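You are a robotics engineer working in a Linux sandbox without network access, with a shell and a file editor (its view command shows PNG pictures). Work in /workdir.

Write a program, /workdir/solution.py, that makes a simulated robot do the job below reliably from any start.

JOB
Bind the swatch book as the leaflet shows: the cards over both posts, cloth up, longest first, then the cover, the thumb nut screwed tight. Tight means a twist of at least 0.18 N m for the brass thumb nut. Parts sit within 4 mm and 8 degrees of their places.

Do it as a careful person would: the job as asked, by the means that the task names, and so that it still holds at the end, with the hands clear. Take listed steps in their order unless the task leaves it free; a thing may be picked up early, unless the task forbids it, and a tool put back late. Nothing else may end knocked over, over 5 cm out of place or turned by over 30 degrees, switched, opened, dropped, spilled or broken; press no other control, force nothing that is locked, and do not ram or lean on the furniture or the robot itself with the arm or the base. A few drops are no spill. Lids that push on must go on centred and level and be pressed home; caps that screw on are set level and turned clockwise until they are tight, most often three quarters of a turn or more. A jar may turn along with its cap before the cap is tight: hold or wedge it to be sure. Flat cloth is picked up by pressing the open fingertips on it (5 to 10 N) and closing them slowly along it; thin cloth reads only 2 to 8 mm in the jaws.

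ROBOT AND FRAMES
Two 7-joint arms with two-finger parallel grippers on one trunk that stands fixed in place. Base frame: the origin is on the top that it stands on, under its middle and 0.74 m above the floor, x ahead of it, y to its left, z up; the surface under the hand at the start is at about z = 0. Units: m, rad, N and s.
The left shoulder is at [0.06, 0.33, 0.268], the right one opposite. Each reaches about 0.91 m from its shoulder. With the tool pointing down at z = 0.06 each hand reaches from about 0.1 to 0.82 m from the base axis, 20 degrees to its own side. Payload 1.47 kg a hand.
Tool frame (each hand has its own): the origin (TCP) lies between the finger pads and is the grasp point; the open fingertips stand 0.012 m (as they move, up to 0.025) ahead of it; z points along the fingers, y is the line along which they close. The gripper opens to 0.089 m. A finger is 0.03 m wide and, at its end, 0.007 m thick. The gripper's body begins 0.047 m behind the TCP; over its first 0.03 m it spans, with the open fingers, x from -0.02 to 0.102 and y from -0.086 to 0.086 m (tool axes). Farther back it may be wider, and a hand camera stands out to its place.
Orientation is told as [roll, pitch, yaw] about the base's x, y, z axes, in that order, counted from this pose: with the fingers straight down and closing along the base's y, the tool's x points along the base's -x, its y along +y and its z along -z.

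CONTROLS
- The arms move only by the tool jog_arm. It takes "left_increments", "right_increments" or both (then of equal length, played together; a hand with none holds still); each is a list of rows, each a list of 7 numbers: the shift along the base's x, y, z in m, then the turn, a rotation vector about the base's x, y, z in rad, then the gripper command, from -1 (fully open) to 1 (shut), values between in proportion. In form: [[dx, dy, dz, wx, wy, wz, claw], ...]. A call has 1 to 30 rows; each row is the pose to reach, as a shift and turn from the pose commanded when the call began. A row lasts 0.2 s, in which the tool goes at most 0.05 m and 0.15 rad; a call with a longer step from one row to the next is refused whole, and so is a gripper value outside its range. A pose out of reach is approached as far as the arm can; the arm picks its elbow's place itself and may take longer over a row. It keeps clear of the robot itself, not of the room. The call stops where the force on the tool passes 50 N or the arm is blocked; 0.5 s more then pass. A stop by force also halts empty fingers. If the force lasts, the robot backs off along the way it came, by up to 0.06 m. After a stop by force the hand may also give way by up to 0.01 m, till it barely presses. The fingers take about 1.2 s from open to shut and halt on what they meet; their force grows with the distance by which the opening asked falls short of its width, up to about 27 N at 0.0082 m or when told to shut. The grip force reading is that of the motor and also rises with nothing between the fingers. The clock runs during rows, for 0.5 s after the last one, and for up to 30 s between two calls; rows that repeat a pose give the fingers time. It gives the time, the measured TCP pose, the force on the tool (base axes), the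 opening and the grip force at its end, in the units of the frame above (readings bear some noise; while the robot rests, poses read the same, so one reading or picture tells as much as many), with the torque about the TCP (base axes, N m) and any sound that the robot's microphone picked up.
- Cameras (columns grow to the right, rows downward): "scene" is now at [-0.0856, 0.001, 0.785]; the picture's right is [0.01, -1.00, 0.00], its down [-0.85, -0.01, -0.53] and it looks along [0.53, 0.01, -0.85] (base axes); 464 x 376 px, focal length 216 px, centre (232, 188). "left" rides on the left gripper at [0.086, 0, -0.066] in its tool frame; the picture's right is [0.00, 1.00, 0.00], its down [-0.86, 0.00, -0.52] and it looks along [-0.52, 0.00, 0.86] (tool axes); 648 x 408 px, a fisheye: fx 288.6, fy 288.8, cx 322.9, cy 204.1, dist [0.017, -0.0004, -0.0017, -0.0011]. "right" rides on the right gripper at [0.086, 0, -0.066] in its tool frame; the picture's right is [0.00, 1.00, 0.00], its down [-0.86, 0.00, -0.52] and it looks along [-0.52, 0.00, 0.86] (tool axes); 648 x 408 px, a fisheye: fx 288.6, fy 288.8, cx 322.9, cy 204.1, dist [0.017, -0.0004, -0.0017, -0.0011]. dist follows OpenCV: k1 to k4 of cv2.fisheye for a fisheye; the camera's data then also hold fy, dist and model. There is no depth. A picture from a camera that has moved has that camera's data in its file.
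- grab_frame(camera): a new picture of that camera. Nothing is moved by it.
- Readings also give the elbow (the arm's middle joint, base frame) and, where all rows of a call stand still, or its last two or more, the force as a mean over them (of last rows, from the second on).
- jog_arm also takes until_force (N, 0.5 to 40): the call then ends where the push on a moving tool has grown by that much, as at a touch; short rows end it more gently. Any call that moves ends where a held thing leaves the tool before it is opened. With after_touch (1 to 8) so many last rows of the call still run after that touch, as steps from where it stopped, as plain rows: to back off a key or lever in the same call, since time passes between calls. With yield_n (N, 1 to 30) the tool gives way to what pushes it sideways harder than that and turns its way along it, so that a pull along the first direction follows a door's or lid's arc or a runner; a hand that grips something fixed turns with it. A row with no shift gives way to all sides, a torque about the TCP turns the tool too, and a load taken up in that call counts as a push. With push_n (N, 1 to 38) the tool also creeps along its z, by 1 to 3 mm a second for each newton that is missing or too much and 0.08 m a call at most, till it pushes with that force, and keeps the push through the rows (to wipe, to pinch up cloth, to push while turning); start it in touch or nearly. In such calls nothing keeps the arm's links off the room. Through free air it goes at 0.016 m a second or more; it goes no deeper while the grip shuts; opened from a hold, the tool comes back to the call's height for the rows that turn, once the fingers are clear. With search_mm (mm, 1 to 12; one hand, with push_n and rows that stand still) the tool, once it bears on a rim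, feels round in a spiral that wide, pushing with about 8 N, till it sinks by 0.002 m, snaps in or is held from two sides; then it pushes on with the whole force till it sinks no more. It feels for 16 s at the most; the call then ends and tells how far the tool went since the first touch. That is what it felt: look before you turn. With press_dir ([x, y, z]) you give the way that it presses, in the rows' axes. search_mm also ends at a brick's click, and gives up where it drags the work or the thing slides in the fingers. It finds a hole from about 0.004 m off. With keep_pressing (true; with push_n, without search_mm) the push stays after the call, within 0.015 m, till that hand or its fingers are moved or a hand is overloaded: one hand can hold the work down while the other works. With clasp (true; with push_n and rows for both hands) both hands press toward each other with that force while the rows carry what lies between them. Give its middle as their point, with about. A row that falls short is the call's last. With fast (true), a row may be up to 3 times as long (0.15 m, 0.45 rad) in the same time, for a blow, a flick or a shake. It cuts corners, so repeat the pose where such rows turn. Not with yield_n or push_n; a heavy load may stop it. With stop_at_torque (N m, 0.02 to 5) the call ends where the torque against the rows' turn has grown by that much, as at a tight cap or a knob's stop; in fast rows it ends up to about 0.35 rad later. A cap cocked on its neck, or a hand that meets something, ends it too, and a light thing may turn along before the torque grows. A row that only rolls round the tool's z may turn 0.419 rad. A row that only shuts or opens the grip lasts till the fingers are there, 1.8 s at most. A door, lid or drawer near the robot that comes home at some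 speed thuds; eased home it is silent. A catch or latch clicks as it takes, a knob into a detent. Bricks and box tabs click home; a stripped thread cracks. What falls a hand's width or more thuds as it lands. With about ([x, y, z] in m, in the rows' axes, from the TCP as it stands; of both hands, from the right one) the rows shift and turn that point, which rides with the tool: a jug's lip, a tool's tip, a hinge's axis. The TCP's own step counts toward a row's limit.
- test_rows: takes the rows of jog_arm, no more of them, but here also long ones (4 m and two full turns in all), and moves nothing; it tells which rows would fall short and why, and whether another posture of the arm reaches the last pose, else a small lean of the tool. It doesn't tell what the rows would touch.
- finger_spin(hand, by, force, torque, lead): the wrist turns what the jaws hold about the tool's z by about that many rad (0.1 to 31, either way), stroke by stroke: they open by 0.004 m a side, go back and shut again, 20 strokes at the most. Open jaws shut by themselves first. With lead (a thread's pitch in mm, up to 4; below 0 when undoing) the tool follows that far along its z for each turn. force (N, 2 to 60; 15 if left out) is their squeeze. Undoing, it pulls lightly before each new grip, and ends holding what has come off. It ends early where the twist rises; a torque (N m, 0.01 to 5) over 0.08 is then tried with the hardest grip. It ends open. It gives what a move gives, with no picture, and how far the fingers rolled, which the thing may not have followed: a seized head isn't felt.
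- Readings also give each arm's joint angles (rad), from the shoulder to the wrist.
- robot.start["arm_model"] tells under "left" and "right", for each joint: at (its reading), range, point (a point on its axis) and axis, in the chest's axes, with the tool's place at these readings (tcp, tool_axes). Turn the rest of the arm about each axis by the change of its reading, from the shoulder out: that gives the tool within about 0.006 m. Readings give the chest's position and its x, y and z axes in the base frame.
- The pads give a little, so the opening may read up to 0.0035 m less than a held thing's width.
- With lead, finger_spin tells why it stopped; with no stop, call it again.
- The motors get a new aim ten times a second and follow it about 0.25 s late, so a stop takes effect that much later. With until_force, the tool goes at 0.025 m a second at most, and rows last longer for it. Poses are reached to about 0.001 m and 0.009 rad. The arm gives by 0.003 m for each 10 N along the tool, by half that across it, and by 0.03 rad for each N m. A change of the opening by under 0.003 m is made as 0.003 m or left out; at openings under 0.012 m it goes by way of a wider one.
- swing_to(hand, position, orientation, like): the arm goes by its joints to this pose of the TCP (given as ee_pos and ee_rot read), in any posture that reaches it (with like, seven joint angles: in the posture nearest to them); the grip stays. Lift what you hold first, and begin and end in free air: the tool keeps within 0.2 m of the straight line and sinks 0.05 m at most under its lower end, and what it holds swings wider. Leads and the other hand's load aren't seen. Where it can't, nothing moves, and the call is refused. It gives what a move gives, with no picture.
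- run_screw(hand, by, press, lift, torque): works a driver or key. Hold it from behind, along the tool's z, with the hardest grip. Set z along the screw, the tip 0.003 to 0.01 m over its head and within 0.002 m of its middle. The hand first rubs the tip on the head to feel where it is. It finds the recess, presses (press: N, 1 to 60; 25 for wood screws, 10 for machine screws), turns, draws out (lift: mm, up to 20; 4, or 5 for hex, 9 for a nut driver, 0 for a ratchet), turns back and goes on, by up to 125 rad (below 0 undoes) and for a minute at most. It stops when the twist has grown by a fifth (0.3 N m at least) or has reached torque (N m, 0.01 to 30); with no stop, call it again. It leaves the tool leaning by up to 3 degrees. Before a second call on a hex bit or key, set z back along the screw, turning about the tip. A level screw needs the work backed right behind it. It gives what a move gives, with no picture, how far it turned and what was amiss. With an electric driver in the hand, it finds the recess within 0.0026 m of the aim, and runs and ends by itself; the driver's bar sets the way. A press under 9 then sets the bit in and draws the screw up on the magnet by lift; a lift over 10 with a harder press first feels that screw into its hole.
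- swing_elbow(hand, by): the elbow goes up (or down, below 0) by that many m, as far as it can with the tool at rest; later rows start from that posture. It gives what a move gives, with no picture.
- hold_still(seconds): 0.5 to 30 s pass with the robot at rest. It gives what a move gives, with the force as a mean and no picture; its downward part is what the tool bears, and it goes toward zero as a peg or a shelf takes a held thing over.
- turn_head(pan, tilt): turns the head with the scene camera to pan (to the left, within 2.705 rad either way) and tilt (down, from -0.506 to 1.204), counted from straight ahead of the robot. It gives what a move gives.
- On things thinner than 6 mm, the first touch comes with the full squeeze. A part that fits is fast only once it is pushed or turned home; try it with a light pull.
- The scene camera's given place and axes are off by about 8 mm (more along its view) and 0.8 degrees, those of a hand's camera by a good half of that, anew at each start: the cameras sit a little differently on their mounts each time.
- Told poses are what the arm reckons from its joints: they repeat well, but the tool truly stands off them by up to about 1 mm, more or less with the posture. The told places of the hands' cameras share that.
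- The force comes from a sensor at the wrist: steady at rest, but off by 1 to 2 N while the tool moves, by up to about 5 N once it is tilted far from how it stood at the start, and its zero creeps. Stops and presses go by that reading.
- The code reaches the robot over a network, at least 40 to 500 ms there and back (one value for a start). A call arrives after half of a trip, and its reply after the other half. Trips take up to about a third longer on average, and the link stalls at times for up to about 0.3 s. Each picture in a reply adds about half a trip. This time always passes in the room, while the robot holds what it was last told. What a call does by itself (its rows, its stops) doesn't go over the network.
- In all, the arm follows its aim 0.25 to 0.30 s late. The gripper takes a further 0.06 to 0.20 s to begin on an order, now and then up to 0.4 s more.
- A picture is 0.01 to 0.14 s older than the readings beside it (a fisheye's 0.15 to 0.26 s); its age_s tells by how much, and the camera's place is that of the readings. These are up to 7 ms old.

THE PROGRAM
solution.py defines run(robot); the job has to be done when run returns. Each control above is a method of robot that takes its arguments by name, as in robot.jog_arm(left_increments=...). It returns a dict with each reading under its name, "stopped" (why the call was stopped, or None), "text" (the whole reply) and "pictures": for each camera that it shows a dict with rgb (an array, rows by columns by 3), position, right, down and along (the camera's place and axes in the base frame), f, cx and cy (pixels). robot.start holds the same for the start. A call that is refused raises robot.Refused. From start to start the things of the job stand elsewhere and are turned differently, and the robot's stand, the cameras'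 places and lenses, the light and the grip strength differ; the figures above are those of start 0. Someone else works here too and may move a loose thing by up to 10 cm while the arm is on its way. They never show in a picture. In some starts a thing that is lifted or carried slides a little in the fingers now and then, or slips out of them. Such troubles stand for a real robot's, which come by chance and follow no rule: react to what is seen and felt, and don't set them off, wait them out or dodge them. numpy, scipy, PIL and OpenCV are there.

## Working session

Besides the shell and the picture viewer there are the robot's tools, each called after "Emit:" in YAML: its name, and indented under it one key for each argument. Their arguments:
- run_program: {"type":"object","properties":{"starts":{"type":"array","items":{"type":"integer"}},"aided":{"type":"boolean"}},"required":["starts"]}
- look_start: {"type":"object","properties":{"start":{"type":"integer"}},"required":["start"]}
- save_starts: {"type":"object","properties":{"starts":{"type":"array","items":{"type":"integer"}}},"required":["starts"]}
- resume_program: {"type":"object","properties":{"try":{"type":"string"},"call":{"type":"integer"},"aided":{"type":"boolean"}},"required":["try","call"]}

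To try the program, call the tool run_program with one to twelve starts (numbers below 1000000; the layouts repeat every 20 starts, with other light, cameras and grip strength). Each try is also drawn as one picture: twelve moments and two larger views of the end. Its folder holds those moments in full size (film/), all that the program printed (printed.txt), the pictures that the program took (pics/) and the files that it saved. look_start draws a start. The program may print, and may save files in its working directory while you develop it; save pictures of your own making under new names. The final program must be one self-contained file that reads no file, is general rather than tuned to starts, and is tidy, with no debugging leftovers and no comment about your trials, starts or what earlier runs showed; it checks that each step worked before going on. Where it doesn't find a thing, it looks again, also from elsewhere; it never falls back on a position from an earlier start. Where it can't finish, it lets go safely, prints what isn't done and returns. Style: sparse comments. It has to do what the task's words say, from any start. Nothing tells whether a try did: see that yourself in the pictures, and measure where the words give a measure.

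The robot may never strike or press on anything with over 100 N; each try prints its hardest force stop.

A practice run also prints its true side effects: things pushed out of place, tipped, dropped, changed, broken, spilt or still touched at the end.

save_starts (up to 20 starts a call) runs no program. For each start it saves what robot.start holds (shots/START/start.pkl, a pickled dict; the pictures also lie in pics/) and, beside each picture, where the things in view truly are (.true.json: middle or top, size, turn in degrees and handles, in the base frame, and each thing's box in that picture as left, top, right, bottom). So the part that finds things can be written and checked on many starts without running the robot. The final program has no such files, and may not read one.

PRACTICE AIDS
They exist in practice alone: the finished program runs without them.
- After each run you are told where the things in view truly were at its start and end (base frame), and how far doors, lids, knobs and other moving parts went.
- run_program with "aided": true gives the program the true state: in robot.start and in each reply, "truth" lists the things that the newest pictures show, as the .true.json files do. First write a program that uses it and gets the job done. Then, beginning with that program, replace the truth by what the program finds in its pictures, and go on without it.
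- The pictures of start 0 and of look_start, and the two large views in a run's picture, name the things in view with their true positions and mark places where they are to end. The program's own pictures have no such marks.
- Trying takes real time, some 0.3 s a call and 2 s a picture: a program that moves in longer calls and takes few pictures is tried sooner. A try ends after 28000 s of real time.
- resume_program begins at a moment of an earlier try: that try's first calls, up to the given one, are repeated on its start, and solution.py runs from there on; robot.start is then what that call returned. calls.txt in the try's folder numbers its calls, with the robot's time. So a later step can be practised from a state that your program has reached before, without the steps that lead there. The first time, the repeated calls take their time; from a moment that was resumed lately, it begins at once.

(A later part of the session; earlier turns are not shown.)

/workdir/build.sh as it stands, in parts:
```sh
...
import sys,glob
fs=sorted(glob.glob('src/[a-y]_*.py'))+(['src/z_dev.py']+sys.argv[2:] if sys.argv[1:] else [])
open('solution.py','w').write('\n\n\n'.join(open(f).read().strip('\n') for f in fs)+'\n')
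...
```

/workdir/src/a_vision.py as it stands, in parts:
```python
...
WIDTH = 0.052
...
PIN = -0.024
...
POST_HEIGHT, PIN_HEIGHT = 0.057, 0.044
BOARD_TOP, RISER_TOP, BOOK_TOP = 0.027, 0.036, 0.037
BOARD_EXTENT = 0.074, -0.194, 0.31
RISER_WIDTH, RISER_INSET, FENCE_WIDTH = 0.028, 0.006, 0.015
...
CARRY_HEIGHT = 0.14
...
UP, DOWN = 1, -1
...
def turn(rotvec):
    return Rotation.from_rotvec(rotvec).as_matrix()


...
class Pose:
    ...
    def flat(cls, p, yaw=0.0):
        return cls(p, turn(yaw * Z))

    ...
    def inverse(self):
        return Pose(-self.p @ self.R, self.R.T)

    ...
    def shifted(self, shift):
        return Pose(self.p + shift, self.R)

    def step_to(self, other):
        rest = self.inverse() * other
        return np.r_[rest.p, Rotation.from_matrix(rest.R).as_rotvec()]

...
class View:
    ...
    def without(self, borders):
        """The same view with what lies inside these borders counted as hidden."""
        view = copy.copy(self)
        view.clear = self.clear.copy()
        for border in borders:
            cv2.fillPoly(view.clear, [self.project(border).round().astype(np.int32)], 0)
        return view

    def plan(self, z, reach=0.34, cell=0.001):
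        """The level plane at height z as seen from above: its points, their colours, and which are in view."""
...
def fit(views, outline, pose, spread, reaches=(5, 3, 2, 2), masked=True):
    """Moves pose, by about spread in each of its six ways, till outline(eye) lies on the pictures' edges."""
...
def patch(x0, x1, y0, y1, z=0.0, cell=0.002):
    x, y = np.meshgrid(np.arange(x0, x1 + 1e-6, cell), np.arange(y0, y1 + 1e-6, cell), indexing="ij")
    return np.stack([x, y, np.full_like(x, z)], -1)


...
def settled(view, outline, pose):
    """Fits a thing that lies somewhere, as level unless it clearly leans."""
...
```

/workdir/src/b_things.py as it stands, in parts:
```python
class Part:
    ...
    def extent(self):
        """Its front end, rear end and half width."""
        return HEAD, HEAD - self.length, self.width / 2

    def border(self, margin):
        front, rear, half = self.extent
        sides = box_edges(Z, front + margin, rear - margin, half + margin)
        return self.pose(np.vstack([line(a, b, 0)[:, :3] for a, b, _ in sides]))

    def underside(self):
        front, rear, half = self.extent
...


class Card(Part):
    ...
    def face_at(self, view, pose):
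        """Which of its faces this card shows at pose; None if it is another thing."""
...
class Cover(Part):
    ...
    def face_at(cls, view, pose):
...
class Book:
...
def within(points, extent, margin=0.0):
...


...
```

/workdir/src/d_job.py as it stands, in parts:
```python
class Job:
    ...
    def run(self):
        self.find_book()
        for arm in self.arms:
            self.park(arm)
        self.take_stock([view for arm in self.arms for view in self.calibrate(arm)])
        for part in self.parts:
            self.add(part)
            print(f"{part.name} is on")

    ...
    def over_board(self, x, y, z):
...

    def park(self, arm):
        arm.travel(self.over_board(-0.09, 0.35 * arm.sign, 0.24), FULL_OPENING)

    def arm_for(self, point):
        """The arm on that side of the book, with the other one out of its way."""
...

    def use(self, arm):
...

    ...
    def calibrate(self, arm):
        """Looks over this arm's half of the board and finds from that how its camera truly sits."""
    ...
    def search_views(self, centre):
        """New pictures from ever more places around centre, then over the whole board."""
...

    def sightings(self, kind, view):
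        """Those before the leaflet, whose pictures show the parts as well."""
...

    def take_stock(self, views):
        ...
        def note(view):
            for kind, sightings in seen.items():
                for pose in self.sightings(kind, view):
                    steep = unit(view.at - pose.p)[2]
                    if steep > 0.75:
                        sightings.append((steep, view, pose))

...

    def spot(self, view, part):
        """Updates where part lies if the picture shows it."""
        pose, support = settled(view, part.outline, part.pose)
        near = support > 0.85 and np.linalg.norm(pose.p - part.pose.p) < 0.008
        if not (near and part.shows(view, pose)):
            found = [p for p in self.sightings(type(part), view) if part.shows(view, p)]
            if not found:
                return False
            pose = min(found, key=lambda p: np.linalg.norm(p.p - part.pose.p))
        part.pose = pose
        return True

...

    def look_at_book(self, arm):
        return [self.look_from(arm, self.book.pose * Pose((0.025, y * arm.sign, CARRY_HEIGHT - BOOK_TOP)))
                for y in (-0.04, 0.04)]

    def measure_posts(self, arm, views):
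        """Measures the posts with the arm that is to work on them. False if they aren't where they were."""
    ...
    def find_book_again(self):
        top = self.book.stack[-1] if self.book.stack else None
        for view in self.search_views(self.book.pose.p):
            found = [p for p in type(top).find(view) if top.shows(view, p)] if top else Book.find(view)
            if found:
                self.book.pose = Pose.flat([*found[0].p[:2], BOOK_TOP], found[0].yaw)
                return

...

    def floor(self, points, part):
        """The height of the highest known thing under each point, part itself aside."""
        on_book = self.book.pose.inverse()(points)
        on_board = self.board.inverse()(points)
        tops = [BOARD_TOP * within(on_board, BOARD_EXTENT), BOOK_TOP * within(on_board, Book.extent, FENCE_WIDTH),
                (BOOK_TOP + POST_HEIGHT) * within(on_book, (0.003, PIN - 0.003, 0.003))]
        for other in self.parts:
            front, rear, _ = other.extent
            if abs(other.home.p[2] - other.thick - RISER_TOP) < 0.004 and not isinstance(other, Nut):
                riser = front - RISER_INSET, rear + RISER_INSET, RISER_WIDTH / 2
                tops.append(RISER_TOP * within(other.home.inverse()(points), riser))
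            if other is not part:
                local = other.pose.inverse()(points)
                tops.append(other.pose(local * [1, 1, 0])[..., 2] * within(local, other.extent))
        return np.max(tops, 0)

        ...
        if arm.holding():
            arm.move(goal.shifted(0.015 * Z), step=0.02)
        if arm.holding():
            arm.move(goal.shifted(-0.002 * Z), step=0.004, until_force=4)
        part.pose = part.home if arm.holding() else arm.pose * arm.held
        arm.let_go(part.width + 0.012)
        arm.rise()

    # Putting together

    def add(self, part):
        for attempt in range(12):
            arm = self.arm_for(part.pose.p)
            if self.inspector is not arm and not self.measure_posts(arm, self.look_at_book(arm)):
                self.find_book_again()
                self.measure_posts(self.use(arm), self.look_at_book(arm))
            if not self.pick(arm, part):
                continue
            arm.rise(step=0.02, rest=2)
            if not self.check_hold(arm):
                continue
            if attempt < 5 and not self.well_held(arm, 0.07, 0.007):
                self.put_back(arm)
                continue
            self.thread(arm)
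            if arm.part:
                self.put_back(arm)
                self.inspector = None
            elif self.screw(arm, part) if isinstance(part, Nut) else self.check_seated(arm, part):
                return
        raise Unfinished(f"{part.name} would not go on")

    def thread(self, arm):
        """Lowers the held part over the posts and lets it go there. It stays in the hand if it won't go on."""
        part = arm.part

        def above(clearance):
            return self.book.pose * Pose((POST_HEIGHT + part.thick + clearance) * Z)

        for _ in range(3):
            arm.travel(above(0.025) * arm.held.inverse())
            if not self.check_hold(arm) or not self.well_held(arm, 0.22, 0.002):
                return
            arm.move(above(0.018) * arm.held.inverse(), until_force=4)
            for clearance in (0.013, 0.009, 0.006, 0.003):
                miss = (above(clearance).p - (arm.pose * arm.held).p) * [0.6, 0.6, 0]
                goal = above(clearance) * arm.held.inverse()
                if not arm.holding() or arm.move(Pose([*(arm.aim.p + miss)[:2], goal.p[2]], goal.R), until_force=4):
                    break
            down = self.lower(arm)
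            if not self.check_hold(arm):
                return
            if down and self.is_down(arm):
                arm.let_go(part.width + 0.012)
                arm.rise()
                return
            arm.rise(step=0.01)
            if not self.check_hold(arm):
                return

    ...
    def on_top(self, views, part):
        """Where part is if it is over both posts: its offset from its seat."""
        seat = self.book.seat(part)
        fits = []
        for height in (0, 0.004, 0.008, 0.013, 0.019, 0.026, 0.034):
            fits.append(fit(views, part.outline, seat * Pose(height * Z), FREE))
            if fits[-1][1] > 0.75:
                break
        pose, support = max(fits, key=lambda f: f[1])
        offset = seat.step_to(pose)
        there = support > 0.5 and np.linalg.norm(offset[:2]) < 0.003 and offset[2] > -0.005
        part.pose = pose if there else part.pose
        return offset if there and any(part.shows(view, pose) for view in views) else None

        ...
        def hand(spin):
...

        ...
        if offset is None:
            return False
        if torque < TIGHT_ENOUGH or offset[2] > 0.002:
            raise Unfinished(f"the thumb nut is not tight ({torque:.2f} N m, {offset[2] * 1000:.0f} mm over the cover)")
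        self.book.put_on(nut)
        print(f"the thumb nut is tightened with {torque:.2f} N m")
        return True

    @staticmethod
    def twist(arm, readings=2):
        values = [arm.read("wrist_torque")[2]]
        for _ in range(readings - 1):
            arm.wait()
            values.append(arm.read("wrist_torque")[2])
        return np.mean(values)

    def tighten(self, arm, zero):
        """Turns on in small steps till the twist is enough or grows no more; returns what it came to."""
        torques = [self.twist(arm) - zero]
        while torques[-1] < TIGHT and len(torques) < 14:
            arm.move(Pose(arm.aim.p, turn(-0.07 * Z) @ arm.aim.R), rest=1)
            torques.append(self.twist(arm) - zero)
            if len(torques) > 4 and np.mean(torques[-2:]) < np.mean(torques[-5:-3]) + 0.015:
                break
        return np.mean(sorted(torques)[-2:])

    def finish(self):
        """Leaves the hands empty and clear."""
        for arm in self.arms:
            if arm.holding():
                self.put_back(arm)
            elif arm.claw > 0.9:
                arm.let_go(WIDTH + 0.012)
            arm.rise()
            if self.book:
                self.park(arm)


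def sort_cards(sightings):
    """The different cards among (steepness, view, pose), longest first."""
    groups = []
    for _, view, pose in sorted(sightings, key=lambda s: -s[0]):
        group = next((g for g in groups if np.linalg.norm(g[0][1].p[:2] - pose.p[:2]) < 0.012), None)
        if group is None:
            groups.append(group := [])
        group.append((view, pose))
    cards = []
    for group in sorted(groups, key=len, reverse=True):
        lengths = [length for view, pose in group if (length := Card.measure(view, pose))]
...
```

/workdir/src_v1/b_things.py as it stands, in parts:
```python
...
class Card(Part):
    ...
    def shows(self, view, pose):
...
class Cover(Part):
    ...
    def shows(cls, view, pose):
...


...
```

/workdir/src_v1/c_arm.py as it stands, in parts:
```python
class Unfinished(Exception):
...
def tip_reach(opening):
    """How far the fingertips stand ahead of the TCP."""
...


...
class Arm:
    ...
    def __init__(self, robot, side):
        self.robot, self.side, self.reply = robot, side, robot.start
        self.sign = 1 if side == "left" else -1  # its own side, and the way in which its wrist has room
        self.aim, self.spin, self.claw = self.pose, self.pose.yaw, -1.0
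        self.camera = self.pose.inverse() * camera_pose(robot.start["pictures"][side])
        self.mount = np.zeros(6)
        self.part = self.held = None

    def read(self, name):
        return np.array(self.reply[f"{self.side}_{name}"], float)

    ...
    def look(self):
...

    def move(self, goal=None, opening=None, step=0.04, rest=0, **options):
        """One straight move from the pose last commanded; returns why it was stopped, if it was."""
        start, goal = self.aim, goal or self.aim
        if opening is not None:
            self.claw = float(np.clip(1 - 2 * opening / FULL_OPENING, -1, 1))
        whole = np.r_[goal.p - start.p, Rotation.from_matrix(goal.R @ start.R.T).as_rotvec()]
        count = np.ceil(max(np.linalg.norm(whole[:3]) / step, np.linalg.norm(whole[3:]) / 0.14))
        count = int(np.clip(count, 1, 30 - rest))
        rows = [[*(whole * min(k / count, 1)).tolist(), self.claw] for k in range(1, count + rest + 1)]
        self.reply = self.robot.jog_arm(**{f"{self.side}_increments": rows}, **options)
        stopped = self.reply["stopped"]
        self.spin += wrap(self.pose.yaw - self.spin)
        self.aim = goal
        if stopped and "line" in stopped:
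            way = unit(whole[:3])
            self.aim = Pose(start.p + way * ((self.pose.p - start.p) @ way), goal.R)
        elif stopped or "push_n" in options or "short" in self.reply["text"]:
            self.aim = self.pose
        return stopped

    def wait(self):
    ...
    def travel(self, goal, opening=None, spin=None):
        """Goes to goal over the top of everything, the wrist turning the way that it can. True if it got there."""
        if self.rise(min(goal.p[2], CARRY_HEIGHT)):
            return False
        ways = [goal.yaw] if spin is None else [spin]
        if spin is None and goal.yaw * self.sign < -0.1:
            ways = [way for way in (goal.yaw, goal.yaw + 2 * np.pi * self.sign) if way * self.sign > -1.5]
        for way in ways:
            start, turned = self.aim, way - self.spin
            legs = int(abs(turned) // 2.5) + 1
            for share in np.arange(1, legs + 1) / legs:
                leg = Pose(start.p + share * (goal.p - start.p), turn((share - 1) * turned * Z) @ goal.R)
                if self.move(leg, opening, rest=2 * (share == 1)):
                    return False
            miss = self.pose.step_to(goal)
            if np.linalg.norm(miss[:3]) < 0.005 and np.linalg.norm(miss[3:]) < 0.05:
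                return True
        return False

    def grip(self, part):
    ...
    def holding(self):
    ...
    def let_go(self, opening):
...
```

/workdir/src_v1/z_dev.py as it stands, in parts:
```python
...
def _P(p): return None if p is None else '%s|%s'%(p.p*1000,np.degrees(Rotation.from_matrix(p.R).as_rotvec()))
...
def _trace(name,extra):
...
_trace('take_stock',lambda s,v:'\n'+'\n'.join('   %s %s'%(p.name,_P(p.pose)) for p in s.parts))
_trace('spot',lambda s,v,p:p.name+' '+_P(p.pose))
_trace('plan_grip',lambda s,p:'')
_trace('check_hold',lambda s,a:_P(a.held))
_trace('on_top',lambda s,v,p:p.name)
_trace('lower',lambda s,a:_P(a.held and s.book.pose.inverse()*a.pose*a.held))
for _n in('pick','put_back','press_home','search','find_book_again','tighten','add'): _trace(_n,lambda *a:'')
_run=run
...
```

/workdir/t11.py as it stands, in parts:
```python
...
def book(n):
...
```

```bash
cd /workdir && python3 - <<'E'
p='src/c_arm.py'; s=open(p).read()
s=s.replace('''        elif stopped or "push_n" in options or "short" in self.reply["text"]:
            self.aim = self.pose
        return stopped
''','''        elif stopped or "push_n" in options or "short" in self.reply["text"] or not self.is_at(goal, 0.008):
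            self.aim = self.pose
        return stopped

    def is_at(self, pose, tolerance=0.005):
        miss = self.pose.step_to(pose)
        return np.linalg.norm(miss[:3]) < tolerance and np.linalg.norm(miss[3:]) < 10 * tolerance
''')
s=s.replace('''            miss = self.pose.step_to(goal)
            if np.linalg.norm(miss[:3]) < 0.005 and np.linalg.norm(miss[3:]) < 0.05:
                return True
''','''            if self.is_at(goal):
                return True
''')
s=s.replace("        self.part = self.held = None\n\n    def read","        self.part = self.held = None\n        self.seen = False\n\n    def read")
open(p,'w').write(s)

p='src/d_job.py'; s=open(p).read()
s=s.replace('''        self.take_stock([view for arm in self.arms for view in self.calibrate(arm)])
''','''        self.take_stock([view for arm in self.arms for view in self.calibrate(arm)])
''')
s=s.replace("self.over_board(-0.09, 0.35 * arm.sign, 0.24)","self.over_board(-0.09, 0.38 * arm.sign, 0.24)")
s=s.replace('''                    if steep > 0.75:
''','''                    if steep > 0.75 and (kind is not Cover or Cover.face_at(view, pose) == UP):
''')
a=s.index("    def spot(self, view, part):"); b=s.index("    def look_at_book")
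s=s[:a]+'''    def others(self, part):
        return [other for other in self.parts if other is not part and other not in self.book.stack]

    def spot(self, view, part):
        """Updates where and how part lies if the picture shows it, maybe only between its neighbours."""
        def candidates():
            for seen in (view, view.without([other.border(0.002) for other in self.others(part)])):
                pose, support = settled(seen, part.outline, part.pose)
                if support > 0.85 and np.linalg.norm(pose.p - part.pose.p) < 0.008:
                    yield seen, pose
                for pose in sorted(self.sightings(type(part), seen), key=lambda p: np.linalg.norm(p.p - part.pose.p)):
                    yield seen, pose

        for seen, pose in candidates():
            if face := part.face_at(seen, pose):
                part.pose, part.face = pose, face
                return True
        return False

    def search(self, part):
        if not any(self.spot(view, part) for view in self.search_views(part.pose.p)):
            raise Unfinished(f"{part.name} was not found")

'''+s[b:]
s=s.replace("if top.shows(view, p)] if top","if top.face_at(view, p) == UP] if top")
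s=s.replace("any(part.shows(view, pose) for view in views)","any(part.face_at(view, pose) == UP for view in views)")
a=s.index("    def floor(self, points, part):"); b=s.index("    # Putting together")
s=s[:a]+'''    @staticmethod
    def tops(points, parts):
        """The height of the highest of these parts at each point."""
        heights = [np.zeros(points.shape[:-1])]
        for part in parts:
            local = part.pose.inverse()(points)
            heights.append(part.pose(local * [1, 1, 0])[..., 2] * within(local, part.extent))
        return np.max(heights, 0)

    def floor(self, points, part):
        """The height of the highest known thing at each point, part itself aside."""
        on_board, on_book = self.board.inverse()(points), self.book.pose.inverse()(points)
        heights = [BOARD_TOP * within(on_board, BOARD_EXTENT), BOOK_TOP * within(on_board, Book.extent, FENCE_WIDTH),
                   (BOOK_TOP + POST_HEIGHT) * within(on_book, (0.003, PIN - 0.003, 0.003)),
                   self.tops(points, self.others(part) + self.book.stack)]
        for other in self.parts:
            front, rear, _ = other.extent
            if not isinstance(other, Nut):
                riser = front - RISER_INSET, rear + RISER_INSET, RISER_WIDTH / 2
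                heights.append(RISER_TOP * within(other.home.inverse()(points), riser))
        return np.max(heights, 0)

    def plan_grip(self, part, pose):
        """For part at pose: the middle of the grip on its top, the opening before, and how deep the tips have room."""
        if isinstance(part, Nut):
            wanted = part.thick - (0.002 if part.face == UP else 0.006)
            places = [pose * Pose.flat((0, 0, 0), yaw - pose.yaw) for yaw in (0, 0.5, -0.5, 1, -1, 1.5, -1.5)]
            costs = [0.0003 * abs(place.yaw) for place in places]
        else:
            wanted = part.thick + np.clip(PIN_HEIGHT - self.book.height - 0.006, 0, 0.007)
            front, rear, _ = part.extent
            best = part.grip_at if part.face == UP else rear + 0.01
            along = np.r_[best, np.arange(front, rear, -0.004)]
            places, costs = [pose * Pose(x * X) for x in along], 0.02 * np.abs(along - best)
        plans, half = [], part.width / 2
        for gap in (0.009, 0.003):
            feet = np.vstack([patch(-0.016, 0.016, y, y + gap + 0.007) for y in (half + 0.001, -half - gap - 0.008)])
            for place, cost in zip(places, costs):
                top = place.leaning_at_most(0.3)
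                room = np.min(top(feet)[..., 2] - self.floor(top(feet), part))
                depth = min(wanted, room - 0.0015)
                plans.append((min(room, 0.0035) + 0.1 * depth + 0.05 * gap - cost, top, part.width + 2 * gap, depth))
        return max(plans, key=lambda plan: plan[0])[1:]

    def approach(self, arm, part):
        """Brings the hand over part, looking at it twice on the way. False if it isn't where it was."""
        for close in (False, True):
            planned = part.pose
            top, opening, _ = self.plan_grip(part, planned)
            if not close:
                arm.travel(Pose.flat([*top.p[:2], max(CARRY_HEIGHT, top.p[2] + 0.07)], top.yaw), opening)
            elif arm.move(top * Pose((tip_reach(part.width) + 0.02) * Z), opening, rest=2):
                return False
            view = arm.look()
            if not self.spot(view, part):
                arm.rise()
                self.search(part)
                return False
            if not close and np.linalg.norm(part.pose.p - part.home.p) > 0.01:
                for other in self.others(part):
                    self.spot(view, other)
            if np.linalg.norm(planned.step_to(part.pose) * [1, 1, 1, 0.03, 0.03, 0.05 * (part.width == WIDTH)]) > 0.015:
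                return False
        return True

    def pick(self, arm, part):
        """Takes part by its long edges. False if it isn't in the fingers afterwards."""
        if not self.approach(arm, part):
            return False
        top, opening, depth = self.plan_grip(part, part.pose)
        if depth < -0.002 and part.pose.tilt < 0.05 and self.drag_clear(arm, part):
            return False
        reach = tip_reach(part.width)
        advance = reach - tip_reach(opening)
        by_touch = depth < 0.005 or part.pose.tilt > 0.05
        goal = top * Pose((reach - max(depth, 0.005)) * Z)
        arm.move(top * Pose((reach + 0.01) * Z), opening, until_force=4)
        if arm.move(goal * Pose(-by_touch * advance * Z), step=0.004, until_force=4):
            arm.move(arm.aim * Pose((advance + 0.0003) * Z))
        elif by_touch:
            arm.move(goal)
        deep = arm.pose.inverse()(top.p)[2] + reach > 0.0005 or part.pose.tilt > 0.05
        if not (deep and arm.grip(part)):
            arm.let_go(opening)
            return False
        held = arm.pose.inverse() * part.pose
        arm.part, arm.held = part, Pose(held.p * [1, 0, 1], turn(-held.yaw * Z) @ held.R)
        return self.check_hold(arm)

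    def drag_clear(self, arm, part):
        """Slides a part that leaves the fingers no room along its length, to where it does. False if it can't."""
        middle = part.pose * Pose(np.mean(part.extent[:2]) * X)
        for shift in sorted(np.arange(-0.16, 0.16, 0.01), key=abs):
            on_board = within(self.board.inverse()(middle(shift * X)), BOARD_EXTENT, -0.012)
            if on_board and self.plan_grip(part, part.pose * Pose(shift * X))[2] > 0:
                arm.move(middle * Pose((tip_reach(0) + 0.025) * Z), until_force=4)
                arm.move(opening=0, rest=1)
                arm.move(middle * Pose((tip_reach(0) - 0.004) * Z), step=0.004, until_force=3)
                shift += 0.005 * np.sign(shift)
                arm.move(arm.aim * Pose(shift * X), step=0.008, push_n=4)
                part.pose = part.pose * Pose(shift * X)
                arm.rise()
                return True
        return False

    def lift(self, arm):
        """Raises the held part, first drawing it out from under any that overhangs it."""
        under = arm.part.underside()
        if (self.tops(under, self.others(arm.part)) > under[..., 2] + arm.part.thick + 0.003).any():
            rise = (RISER_TOP + 0.002 - under[..., 2].min()) * Z
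            shifts = [rise + far * turn(way * Z) @ X
                      for far in np.arange(0.005, 0.08, 0.005) for way in np.arange(8) * np.pi / 4]
            for shift in shifts:
                if (self.floor(under + shift, arm.part) < (under + shift)[..., 2]).all():
                    arm.move(arm.aim.shifted(rise), step=0.004)
                    arm.move(arm.aim.shifted(1.1 * (shift - rise)), step=0.008, until_force=4)
                    break
        arm.rise(step=0.02, rest=2)

    def check_hold(self, arm):
        """Measures how the part sits in the fingers. False, with the fingers open again, if it is gone."""
        part = arm.part
        part.pose = arm.pose * arm.held
        if not arm.holding():
            arm.let_go(part.width + 0.018)
            return False
        view = arm.look()
        spread = np.array([0.002, 0.0005, 0.004, 0.01, 0.2, 0.005])

        def attempt(drop, pitch):
            pivot = (arm.held.p[2] - part.thick / 2) * Z
            guess = Pose(pivot - drop * Z, turn(-pitch * Y)) * Pose(-pivot) * arm.held
            return fit([view], part.outline, view.hand * guess, spread, (4, 3, 2, 2), masked=False)

        pose, support = attempt(0, 0)
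        for pitches in ((-0.1, 0, 0.07, 0.14, 0.22, 0.3), np.arange(0.4, 1.7, 0.12)):
            if support < 0.75:
                tries = [attempt(drop, pitch) for drop in (-0.003, 0, 0.003, 0.006, 0.009) for pitch in pitches]
                pose, support = max([(pose, support + 0.04)] + tries, key=lambda f: f[1])
        arm.seen = support > 0.55
        if arm.seen:
            arm.held, part.pose = view.hand.inverse() * pose, pose
        return True

    @staticmethod
    def well_held(arm, tilt, overlap):
        top = arm.held(arm.part.grip_at * X)
        return arm.seen and arm.held.tilt < tilt and abs(top[0]) < 0.012 and top[2] + tip_reach(arm.part.width) > overlap

    def free_rest(self, arm):
        """The nearest place that the held part or an earlier one came from, if nothing else lies there now."""
        part = arm.part
        rests = [part.home] + [other.home.shifted((part.thick - other.thick) * Z) for other in self.book.stack]
        under = part.pose.inverse()(part.underside())

        def cost(rest):
            blocked = self.tops(rest(under), self.others(part)).max() > rest.p[2] - part.thick
            return np.linalg.norm(rest.p - arm.pose.p) + blocked + (rest.p[1] - self.board.p[1]) * -arm.sign

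        return min(rests, key=cost)

    def put_back(self, arm):
        """Lays the held part down where it can be taken anew; one that hangs askew is drawn level as it lands."""
        part, rest = arm.part, self.free_rest(arm)
        held = arm.held.leaning_at_most(0.25)
        goal = rest * held.inverse()
        droop = max(np.arcsin(np.clip(arm.held.R[2, 0], -1, 1)) - 0.25, 0)
        lever = -arm.held(part.extent[1] * X)[0] / np.cos(droop + 0.25) if droop else 0

        def way_down(angle):
            return goal.shifted(rest.R @ [-1.2 * lever * (1 - np.cos(angle)), 0, lever * np.sin(angle)])

        over = way_down(droop).shifted(0.015 * Z)
        arm.travel(Pose([*over.p[:2], max(CARRY_HEIGHT, over.p[2], arm.aim.p[2])], goal.R))
        if arm.holding():
            arm.move(over, step=0.02)
        for angle in np.append(np.arange(droop, 0, -0.3), 0):
            if not arm.holding() or arm.move(way_down(angle).shifted(-0.002 * Z), step=0.004, until_force=4 + 6 * droop):
                break
        part.pose = rest if arm.holding() else arm.pose * arm.held
        arm.let_go(part.width + 0.012)
        arm.rise()

    def turn_over(self, giver):
        """Passes a part that was taken face down to the other hand, which takes it from the other side.
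        Returns the arm that has it then."""
        part, taker = giver.part, self.arms[giver.sign > 0]
        meeting = Pose((0.46, self.board.p[1], 0.3))
        for arm, apart in ((giver, 0.02), (taker, 0.1)):
            arm.travel(meeting.shifted(0.2 * arm.sign * Y))
            arm.move(meeting * Pose(apart * arm.sign * Y, turn(-arm.sign * np.pi / 2 * X)), rest=2)
        passed = False
        if self.check_hold(giver) and giver.seen:
            upright = part.pose * Pose(-part.thick * Z, turn(np.pi * X))
            x, _, z = upright.inverse()(giver.pose(-tip_reach(part.width) * Z))
            if isinstance(part, Nut):
                tips = (0, 0, z + 0.001)
            else:
                tips = (x + 0.034 * np.sign(np.mean(part.extent[:2]) - x), 0, -part.thick - 0.005)
            goal = upright * Pose(tips + tip_reach(part.width) * Z)
            taker.move(goal * Pose(0.03 * Z), part.width + 0.018, rest=2)
            if taker.is_at(goal * Pose(0.03 * Z)):
                taker.move(goal, step=0.004, until_force=4)
                passed = taker.is_at(goal, 0.003) and taker.grip(part)
        if passed:
            taker.part, taker.held, part.face = part, taker.pose.inverse() * upright, UP
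        holder, other = (taker, giver) if passed else (giver, taker)
        other.let_go(part.width + 0.018)
        other.move(other.aim * Pose(0.08 * Z))
        self.park(other)
        self.active = holder
        holder.move(meeting.shifted(0.1 * holder.sign * Y))
        return holder

'''+s[b:]
a=s.index("    def add(self, part):"); b=s.index("    def thread(self, arm):")
s=s[:a]+'''    def add(self, part):
        for attempt in range(16):
            arm = self.arm_for(part.pose.p)
            if self.inspector is not arm and not self.measure_posts(arm, self.look_at_book(arm)):
                self.find_book_again()
                self.measure_posts(self.use(arm), self.look_at_book(arm))
            if not self.pick(arm, part):
                continue
            self.lift(arm)
            if not self.check_hold(arm):
                continue
            if part.face == DOWN:
                arm = self.turn_over(arm)
            elif attempt > 10 or self.well_held(arm, 0.07, 0.007):
                self.thread(arm)
                if not arm.part and (self.screw if isinstance(part, Nut) else self.check_seated)(arm, part):
                    return
                self.inspector = None
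            if arm.part and self.check_hold(arm):
                self.put_back(arm)
        raise Unfinished(f"{part.name} would not go on")

'''+s[b:]
open(p,'w').write(s)
p='src/a_vision.py'; s=open(p).read()
s=s.replace('''    def step_to(self, other):''','''    def leaning_at_most(self, limit):
        level = turn(self.yaw * Z)
        lean = Rotation.from_matrix(level.T @ self.R).as_rotvec()
        return Pose(self.p, level @ turn(lean * min(1, limit / (np.linalg.norm(lean) + 1e-9))))

    def step_to(self, other):''')
open(p,'w').write(s)
p='src/z_dev.py'; s=open(p).read()
s=s.replace("_trace('plan_grip',lambda s,p:'')\n","").replace("p.name+' '+_P(p.pose))\n_trace('check_hold'","p.name+' face %d '%p.face+_P(p.pose))\n_trace('check_hold'").replace("'search','find_book_again'","'search','drag_clear','turn_over','find_book_again'")
open(p,'w').write(s)
E
grep -n "shows" src/*.py
```

```text
src/a_vision.py:177:    """Where a picture shows the points of an outline."""
src/b_things.py:98:        """Which of its faces this card shows at pose; None if it is another thing."""
src/d_job.py:117:        """Updates where and how part lies if the picture shows it, maybe only between its neighbours."""
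```

```bash
cd /workdir && cat build.sh && wc -l src/*.py && cat src/a_vision.py
```

```text
#!/bin/bash
# usage: build.sh [dev] [extra files]
cd /workdir
python3 - "$@" <<'P'
import sys,glob
fs=sorted(glob.glob('src/[a-y]_*.py'))+(['src/z_dev.py']+sys.argv[2:] if sys.argv[1:] else [])
open('solution.py','w').write('\n\n\n'.join(open(f).read().strip('\n') for f in fs)+'\n')
P
python3 -c "import solution"
  302 src/a_vision.py
  287 src/b_things.py
  105 src/c_arm.py
  578 src/d_job.py
   54 src/z_dev.py
 1326 total
"""Binds the swatch book: cards (longest first) and cover over both posts, then the thumb nut."""
import copy

import cv2
import numpy as np
from scipy.optimize import least_squares
from scipy.spatial.transform import Rotation

# Sizes of the things, in m. A part's frame has its origin in the top of its front hole,
# x toward its head end and z up; the book's origin is the foot of its threaded post.
CARD_COUNT = 9
WIDTH = 0.052
HEAD = 0.016
PIN = -0.024
CLOTH = -0.031
CARD_THICK, COVER_THICK, NUT_THICK = 0.004, 0.008, 0.015
NUT_RADIUS, BOSS_RADIUS, BOSS_HEIGHT = 0.014, 0.007, 0.004
BOOK_WIDTH, BOOK_LENGTH, BOOK_HEAD = 0.066, 0.168, 0.024
POST_HEIGHT, PIN_HEIGHT = 0.057, 0.044
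BOARD_TOP, RISER_TOP, BOOK_TOP = 0.027, 0.036, 0.037
BOARD_EXTENT = 0.074, -0.194, 0.31
RISER_WIDTH, RISER_INSET, FENCE_WIDTH = 0.028, 0.006, 0.015
THREAD_PITCH, THREAD_LEAD_IN = 0.001, 0.007

FULL_OPENING = 0.089
CARRY_HEIGHT = 0.14
TIGHT, TIGHT_ENOUGH = 0.25, 0.2

UP, DOWN = 1, -1
X, Y, Z = np.eye(3)


def unit(v):
    return v / (np.linalg.norm(v, axis=-1, keepdims=True) + 1e-12)


def turn(rotvec):
    return Rotation.from_rotvec(rotvec).as_matrix()


def wrap(angle):
    return (angle + np.pi) % (2 * np.pi) - np.pi


class Pose:
    def __init__(self, p=(0, 0, 0), R=np.eye(3)):
        self.p, self.R = np.array(p, float), np.array(R, float)

    @classmethod
    def flat(cls, p, yaw=0.0):
        return cls(p, turn(yaw * Z))

    def __call__(self, points):
        return np.asarray(points, float) @ self.R.T + self.p

    def __mul__(self, other):
        return Pose(self(other.p), self.R @ other.R)

    def inverse(self):
        return Pose(-self.p @ self.R, self.R.T)

    def nudged(self, step):
        """Shifted by step[:3] and turned by step[3:], both in its own axes."""
        return Pose(self(step[:3]), self.R @ turn(step[3:]))

    def shifted(self, shift):
        return Pose(self.p + shift, self.R)

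    def leaning_at_most(self, limit):
        level = turn(self.yaw * Z)
        lean = Rotation.from_matrix(level.T @ self.R).as_rotvec()
        return Pose(self.p, level @ turn(lean * min(1, limit / (np.linalg.norm(lean) + 1e-9))))

    def step_to(self, other):
        rest = self.inverse() * other
        return np.r_[rest.p, Rotation.from_matrix(rest.R).as_rotvec()]

    @property
    def yaw(self):
        return np.arctan2(self.R[1, 0], self.R[0, 0])

    @property
    def tilt(self):
        return np.arccos(np.clip(self.R[2, 2], -1, 1))


class View:
    """A hand camera's picture, with the hand that took it."""

    def __init__(self, picture, hand, opening, mount=np.zeros(6)):
        self.picture, self.hand = picture, hand
        self.image = cv2.GaussianBlur(picture["rgb"].astype(np.float32), (0, 0), 0.7)
        self.remount(mount)
        self.frame = np.zeros(self.image.shape[:2], np.uint8)
        cv2.circle(self.frame, (round(picture["cx"]), round(picture["cy"])), 312, 1, -1)
        self.frame[:3] = self.frame[-3:] = 0
        self.clear = self.frame.copy()
        for side in (-1, 1):
            tip = [(x, side * (opening / 2 + y), -0.027) for x in (-0.019, 0.019) for y in (-0.003, 0.011)]
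            root = [(x, side * (opening / 2 + y), 0.045) for x in (-0.02, 0.02) for y in (-0.003, 0.04)]
            outline = cv2.convexHull(self.project(hand(tip + root)).astype(np.int32))
            cv2.fillConvexPoly(self.clear, outline, 0)

    def remount(self, mount):
        told = np.array([self.picture[k] for k in ("right", "down", "along")], float)
        self.axes = turn(mount[3:]) @ told
        self.at = np.asarray(self.picture["position"], float) + mount[:3] @ told

    def project(self, points):
        c, pic = (points - self.at) @ self.axes.T, self.picture
        radius = np.hypot(c[..., 0], c[..., 1]) + 1e-12
        angle = np.minimum(np.arctan2(radius, c[..., 2]), 1.5)
        scale = angle * np.polyval([*pic["dist"][::-1], 1], angle ** 2) / radius
        return np.stack([pic["cx"] + pic["f"] * scale * c[..., 0], pic["cy"] + pic["fy"] * scale * c[..., 1]], -1)

    def sample(self, pixels, image=None):
        image = self.image if image is None else image
        grid = pixels.reshape(-1, pixels.shape[-2], 2).astype(np.float32)
        return cv2.remap(image, grid, None, cv2.INTER_LINEAR).reshape(pixels.shape[:-1] + image.shape[2:])

    def colours(self, points):
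        return self.sample(self.project(points))

    def sees(self, points):
        return self.sample(self.project(points), self.clear) > 0

    def seen_colours(self, points):
        return self.colours(points)[self.sees(points)]

    def without(self, borders):
        """The same view with what lies inside these borders counted as hidden."""
        view = copy.copy(self)
        view.clear = self.clear.copy()
        for border in borders:
            cv2.fillPoly(view.clear, [self.project(border).round().astype(np.int32)], 0)
        return view

    def plan(self, z, reach=0.34, cell=0.001):
        """The level plane at height z as seen from above: its points, their colours, and which are in view."""
        steps = np.arange(-reach, reach, cell)
        middle = self.at + 0.3 * reach * self.hand.R[:, 0]
        x, y = np.meshgrid(middle[0] + steps, middle[1] + steps, indexing="ij")
        points = np.stack([x, y, np.full_like(x, z)], -1)
        pixels = self.project(points)
        steep = unit(self.at - points)[..., 2] > 0.4
        return points, self.sample(pixels), (self.sample(pixels, self.clear) > 0) & steep


# An outline is an array of rows: point, tangent and polarity. Polarity 1 says that it is
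# brighter to the left of the tangent, -1 darker, 0 that the colour changes either way.
def line(a, b, polarity, z=0.0, spacing=0.003):
    a, b = np.array([*a, z]), np.array([*b, z])
    count = max(2, round(np.linalg.norm(b - a) / spacing))
    return np.array([[*(a + (b - a) * s), *unit(b - a), polarity] for s in (np.arange(count) + 0.5) / count])


def arc(x, radius, polarity, z=0.0, start=0.0, end=2 * np.pi, count=12):
    angles = start + (end - start) * (np.arange(count) + 0.5) / count
    return np.array([[x + radius * np.cos(a), radius * np.sin(a), z, -np.sin(a), np.cos(a), 0, polarity]
                     for a in angles])


def upright(x, y, low, high, polarity):
    heights = np.linspace(low, high, max(2, round((high - low) / 0.0015)))
    return np.array([[x, y, z, 0, 0, 1, polarity] for z in heights])


def box_edges(eye, front, rear, half):
    """The four sides of a rectangle, anticlockwise, each with whether its face is turned to the eye."""
    corners = np.array([(front, -half), (front, half), (rear, half), (rear, -half)])
    for a, b in zip(corners, np.roll(corners, -1, 0)):
        along = unit(b - a)
        yield a + 0.002 * along, b - 0.002 * along, (eye[:2] - a) @ [along[1], -along[0]] > -0.001


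class Edges:
    """Where a picture shows the points of an outline."""

    def __init__(self, view, outline, pose, reach, masked=True):
        points = pose(outline[:, :3])
        pixels = view.project(points)
        along = unit(view.project(points + 1e-4 * outline[:, 3:6] @ pose.R.T) - pixels)
        left = np.stack([along[:, 1], -along[:, 0]], -1)
        steps = np.arange(-reach - 1, reach + 1.01, 0.5)
        scan = pixels[:, None] + steps[:, None] * left[:, None]
        profile = sum(view.sample(scan + s * along[:, None]) for s in (-0.8, 0, 0.8)) / 3
        slope = profile[:, 2:] - profile[:, :-2]
        polarity = outline[:, 6:7]
        strength = np.where(polarity == 0, np.linalg.norm(slope, axis=-1) / 3 ** 0.5,
                            polarity * (slope @ [0.05, 0.25, 0.7]))
        peaks = (strength[:, 1:-1] >= strength[:, :-2]) & (strength[:, 1:-1] > strength[:, 2:])
        merit = np.sqrt(np.maximum(strength[:, 1:-1], 0)) * peaks * np.exp(-0.5 * (steps[2:-2] / reach) ** 2)
        best, rows = merit.argmax(1) + 1, np.arange(len(points))
        before, peak, after = (strength[rows, best + k] for k in (-1, 0, 1))
        offset = steps[best + 1] + 0.25 * (before - after) / np.minimum(before - 2 * peak + after, -1e-6)
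        contrast = peak / (profile[rows, best + 1].mean(-1) + 25)
        visible = view.sample(pixels, view.clear if masked else view.frame) > 0
        found = visible & (merit.max(1) > 0) & (peak > -0.25 * strength.min(1))
        self.view, self.points, self.left, self.visible = view, outline[:, :3], left, visible
        self.pixels = pixels + np.where(found, offset, 0)[:, None] * left
        self.weight = found * np.clip((contrast - 0.008) / 0.04, 0, 1)

    def errors(self, pose):
        return ((self.view.project(pose(self.points)) - self.pixels) * self.left).sum(-1)

    def support(self, pose):
        """The share of the visible outline that lies on an edge."""
        hits = np.minimum(2 * self.weight, 1) * (np.abs(self.errors(pose)) < 1.0)
        return hits.sum() / max(self.visible.sum(), 0.5 * len(hits))


FREE = np.array([0.02, 0.02, 0.02, 0.2, 0.2, 0.3])
LEVEL = np.array([0.02, 0.02, 0.02, 1e-4, 1e-4, 0.3])
RESTING = np.array([0.02, 0.02, 5e-5, 5e-4, 5e-4, 0.3])


def fit(views, outline, pose, spread, reaches=(5, 3, 2, 2), masked=True):
    """Moves pose, by about spread in each of its six ways, till outline(eye) lies on the pictures' edges."""
    step = np.zeros(6)
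    for reach in reaches:
        now = pose.nudged(step)
        found = [Edges(v, outline(now.inverse()(v.at)), now, reach, masked) for v in views]
        weight = np.concatenate([e.weight for e in found])

        def errors(s):
            moved = pose.nudged(s)
            return np.concatenate([e.errors(moved) for e in found])

        slopes = np.stack([(errors(step + d) - errors(step)) / 1e-5 for d in np.eye(6) * 1e-5], -1)
        for scale in (0.5, 0.3, 0.2):
            error = errors(step)
            w = weight / (1 + (error / (scale * reach)) ** 2) ** 2
            normal = slopes.T @ (slopes * w[:, None]) + np.diag(1 / spread ** 2)
            step = step - np.linalg.solve(normal, slopes.T @ (w * error) + step / spread ** 2)
    pose = pose.nudged(step)
    return pose, np.mean([e.support(pose) for e in found])


def patch(x0, x1, y0, y1, z=0.0, cell=0.002):
    x, y = np.meshgrid(np.arange(x0, x1 + 1e-6, cell), np.arange(y0, y1 + 1e-6, cell), indexing="ij")
    return np.stack([x, y, np.full_like(x, z)], -1)


def disc(radius):
    return cv2.getStructuringElement(cv2.MORPH_ELLIPSE, (2 * radius + 1, 2 * radius + 1))


def dark_spots(points, colours, valid):
    grey = cv2.GaussianBlur(colours.mean(-1), (0, 0), 1.2)
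    around = cv2.morphologyEx(grey, cv2.MORPH_CLOSE, disc(6))
    angles = np.arange(12) * np.pi / 6
    ring = np.min([np.roll(grey, (round(6 * np.cos(a)), round(6 * np.sin(a))), (0, 1)) for a in angles], 0)
    depth = (np.minimum(ring, around) - grey) / (around + 10)
    inside = cv2.erode(valid.astype(np.uint8), disc(6)) > 0
    return points[(depth == cv2.dilate(depth, disc(5))) & (depth > 0.08) & inside]


def at_height(view, point, z):
    return view.at + (point - view.at) * (z - view.at[2]) / (point[2] - view.at[2])


def dark_boxes(view, z, width, length):
    """Poses at the middles of dark rectangles of about this size, x along their length."""
    points, colours, valid = view.plan(z, cell=0.002)
    grey = cv2.GaussianBlur(colours.max(-1), (0, 0), 1)
    light = np.percentile(grey[valid], 75)
    boxes = []
    for share in np.arange(0.75, 0.2, -0.06):
        dark = cv2.morphologyEx(((grey < share * light) & valid).astype(np.uint8), cv2.MORPH_OPEN, disc(5))
        for contour in cv2.findContours(dark, cv2.RETR_EXTERNAL, cv2.CHAIN_APPROX_SIMPLE)[0]:
            corners = points[0, 0, :2] + 0.002 * cv2.boxPoints(cv2.minAreaRect(contour))[:, ::-1]
            short, long = sorted((corners[1] - corners[0], corners[2] - corners[1]), key=np.linalg.norm)
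            sizes = np.linalg.norm([short, long], axis=1) / [width, length]
            pose = Pose.flat([*corners.mean(0), z], np.arctan2(long[1], long[0]))
            if 0.72 < sizes.min() and sizes.max() < 1.3 and all(np.linalg.norm(pose.p - b.p) > 0.004 for b in boxes):
                boxes.append(pose)
    return boxes


def brassiness(colours):
    red, green, blue = np.moveaxis(colours, -1, 0)
    return (np.minimum(red, 1.4 * green) - blue) / (red + blue + 20)


def settled(view, outline, pose):
    """Fits a thing that lies somewhere, as level unless it clearly leans."""
    level = fit([view], outline, pose, LEVEL) if pose.tilt < 0.02 else (pose, 0)
    free = fit([view], outline, pose, FREE, (7, 5, 3, 2, 2))
    if free[0].tilt < 0.05 and free[1] > level[1]:
        level = fit([view], outline, Pose.flat(free[0].p, free[0].yaw), LEVEL)
    return level if level[1] > free[1] - 0.08 and (free[0].tilt < 0.05 or level[1] > 0.88) else free


def distinct(view, fits):
    """The best of the fits for each place in the picture."""
    kept, places = [], []
    for pose, _ in sorted(fits, key=lambda f: -f[1]):
        place = at_height(view, pose(PIN / 2 * X), RISER_TOP)
        if all(np.linalg.norm(place - other) > 0.027 for other in places):
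            kept.append(pose)
            places.append(place)
    return kept
```

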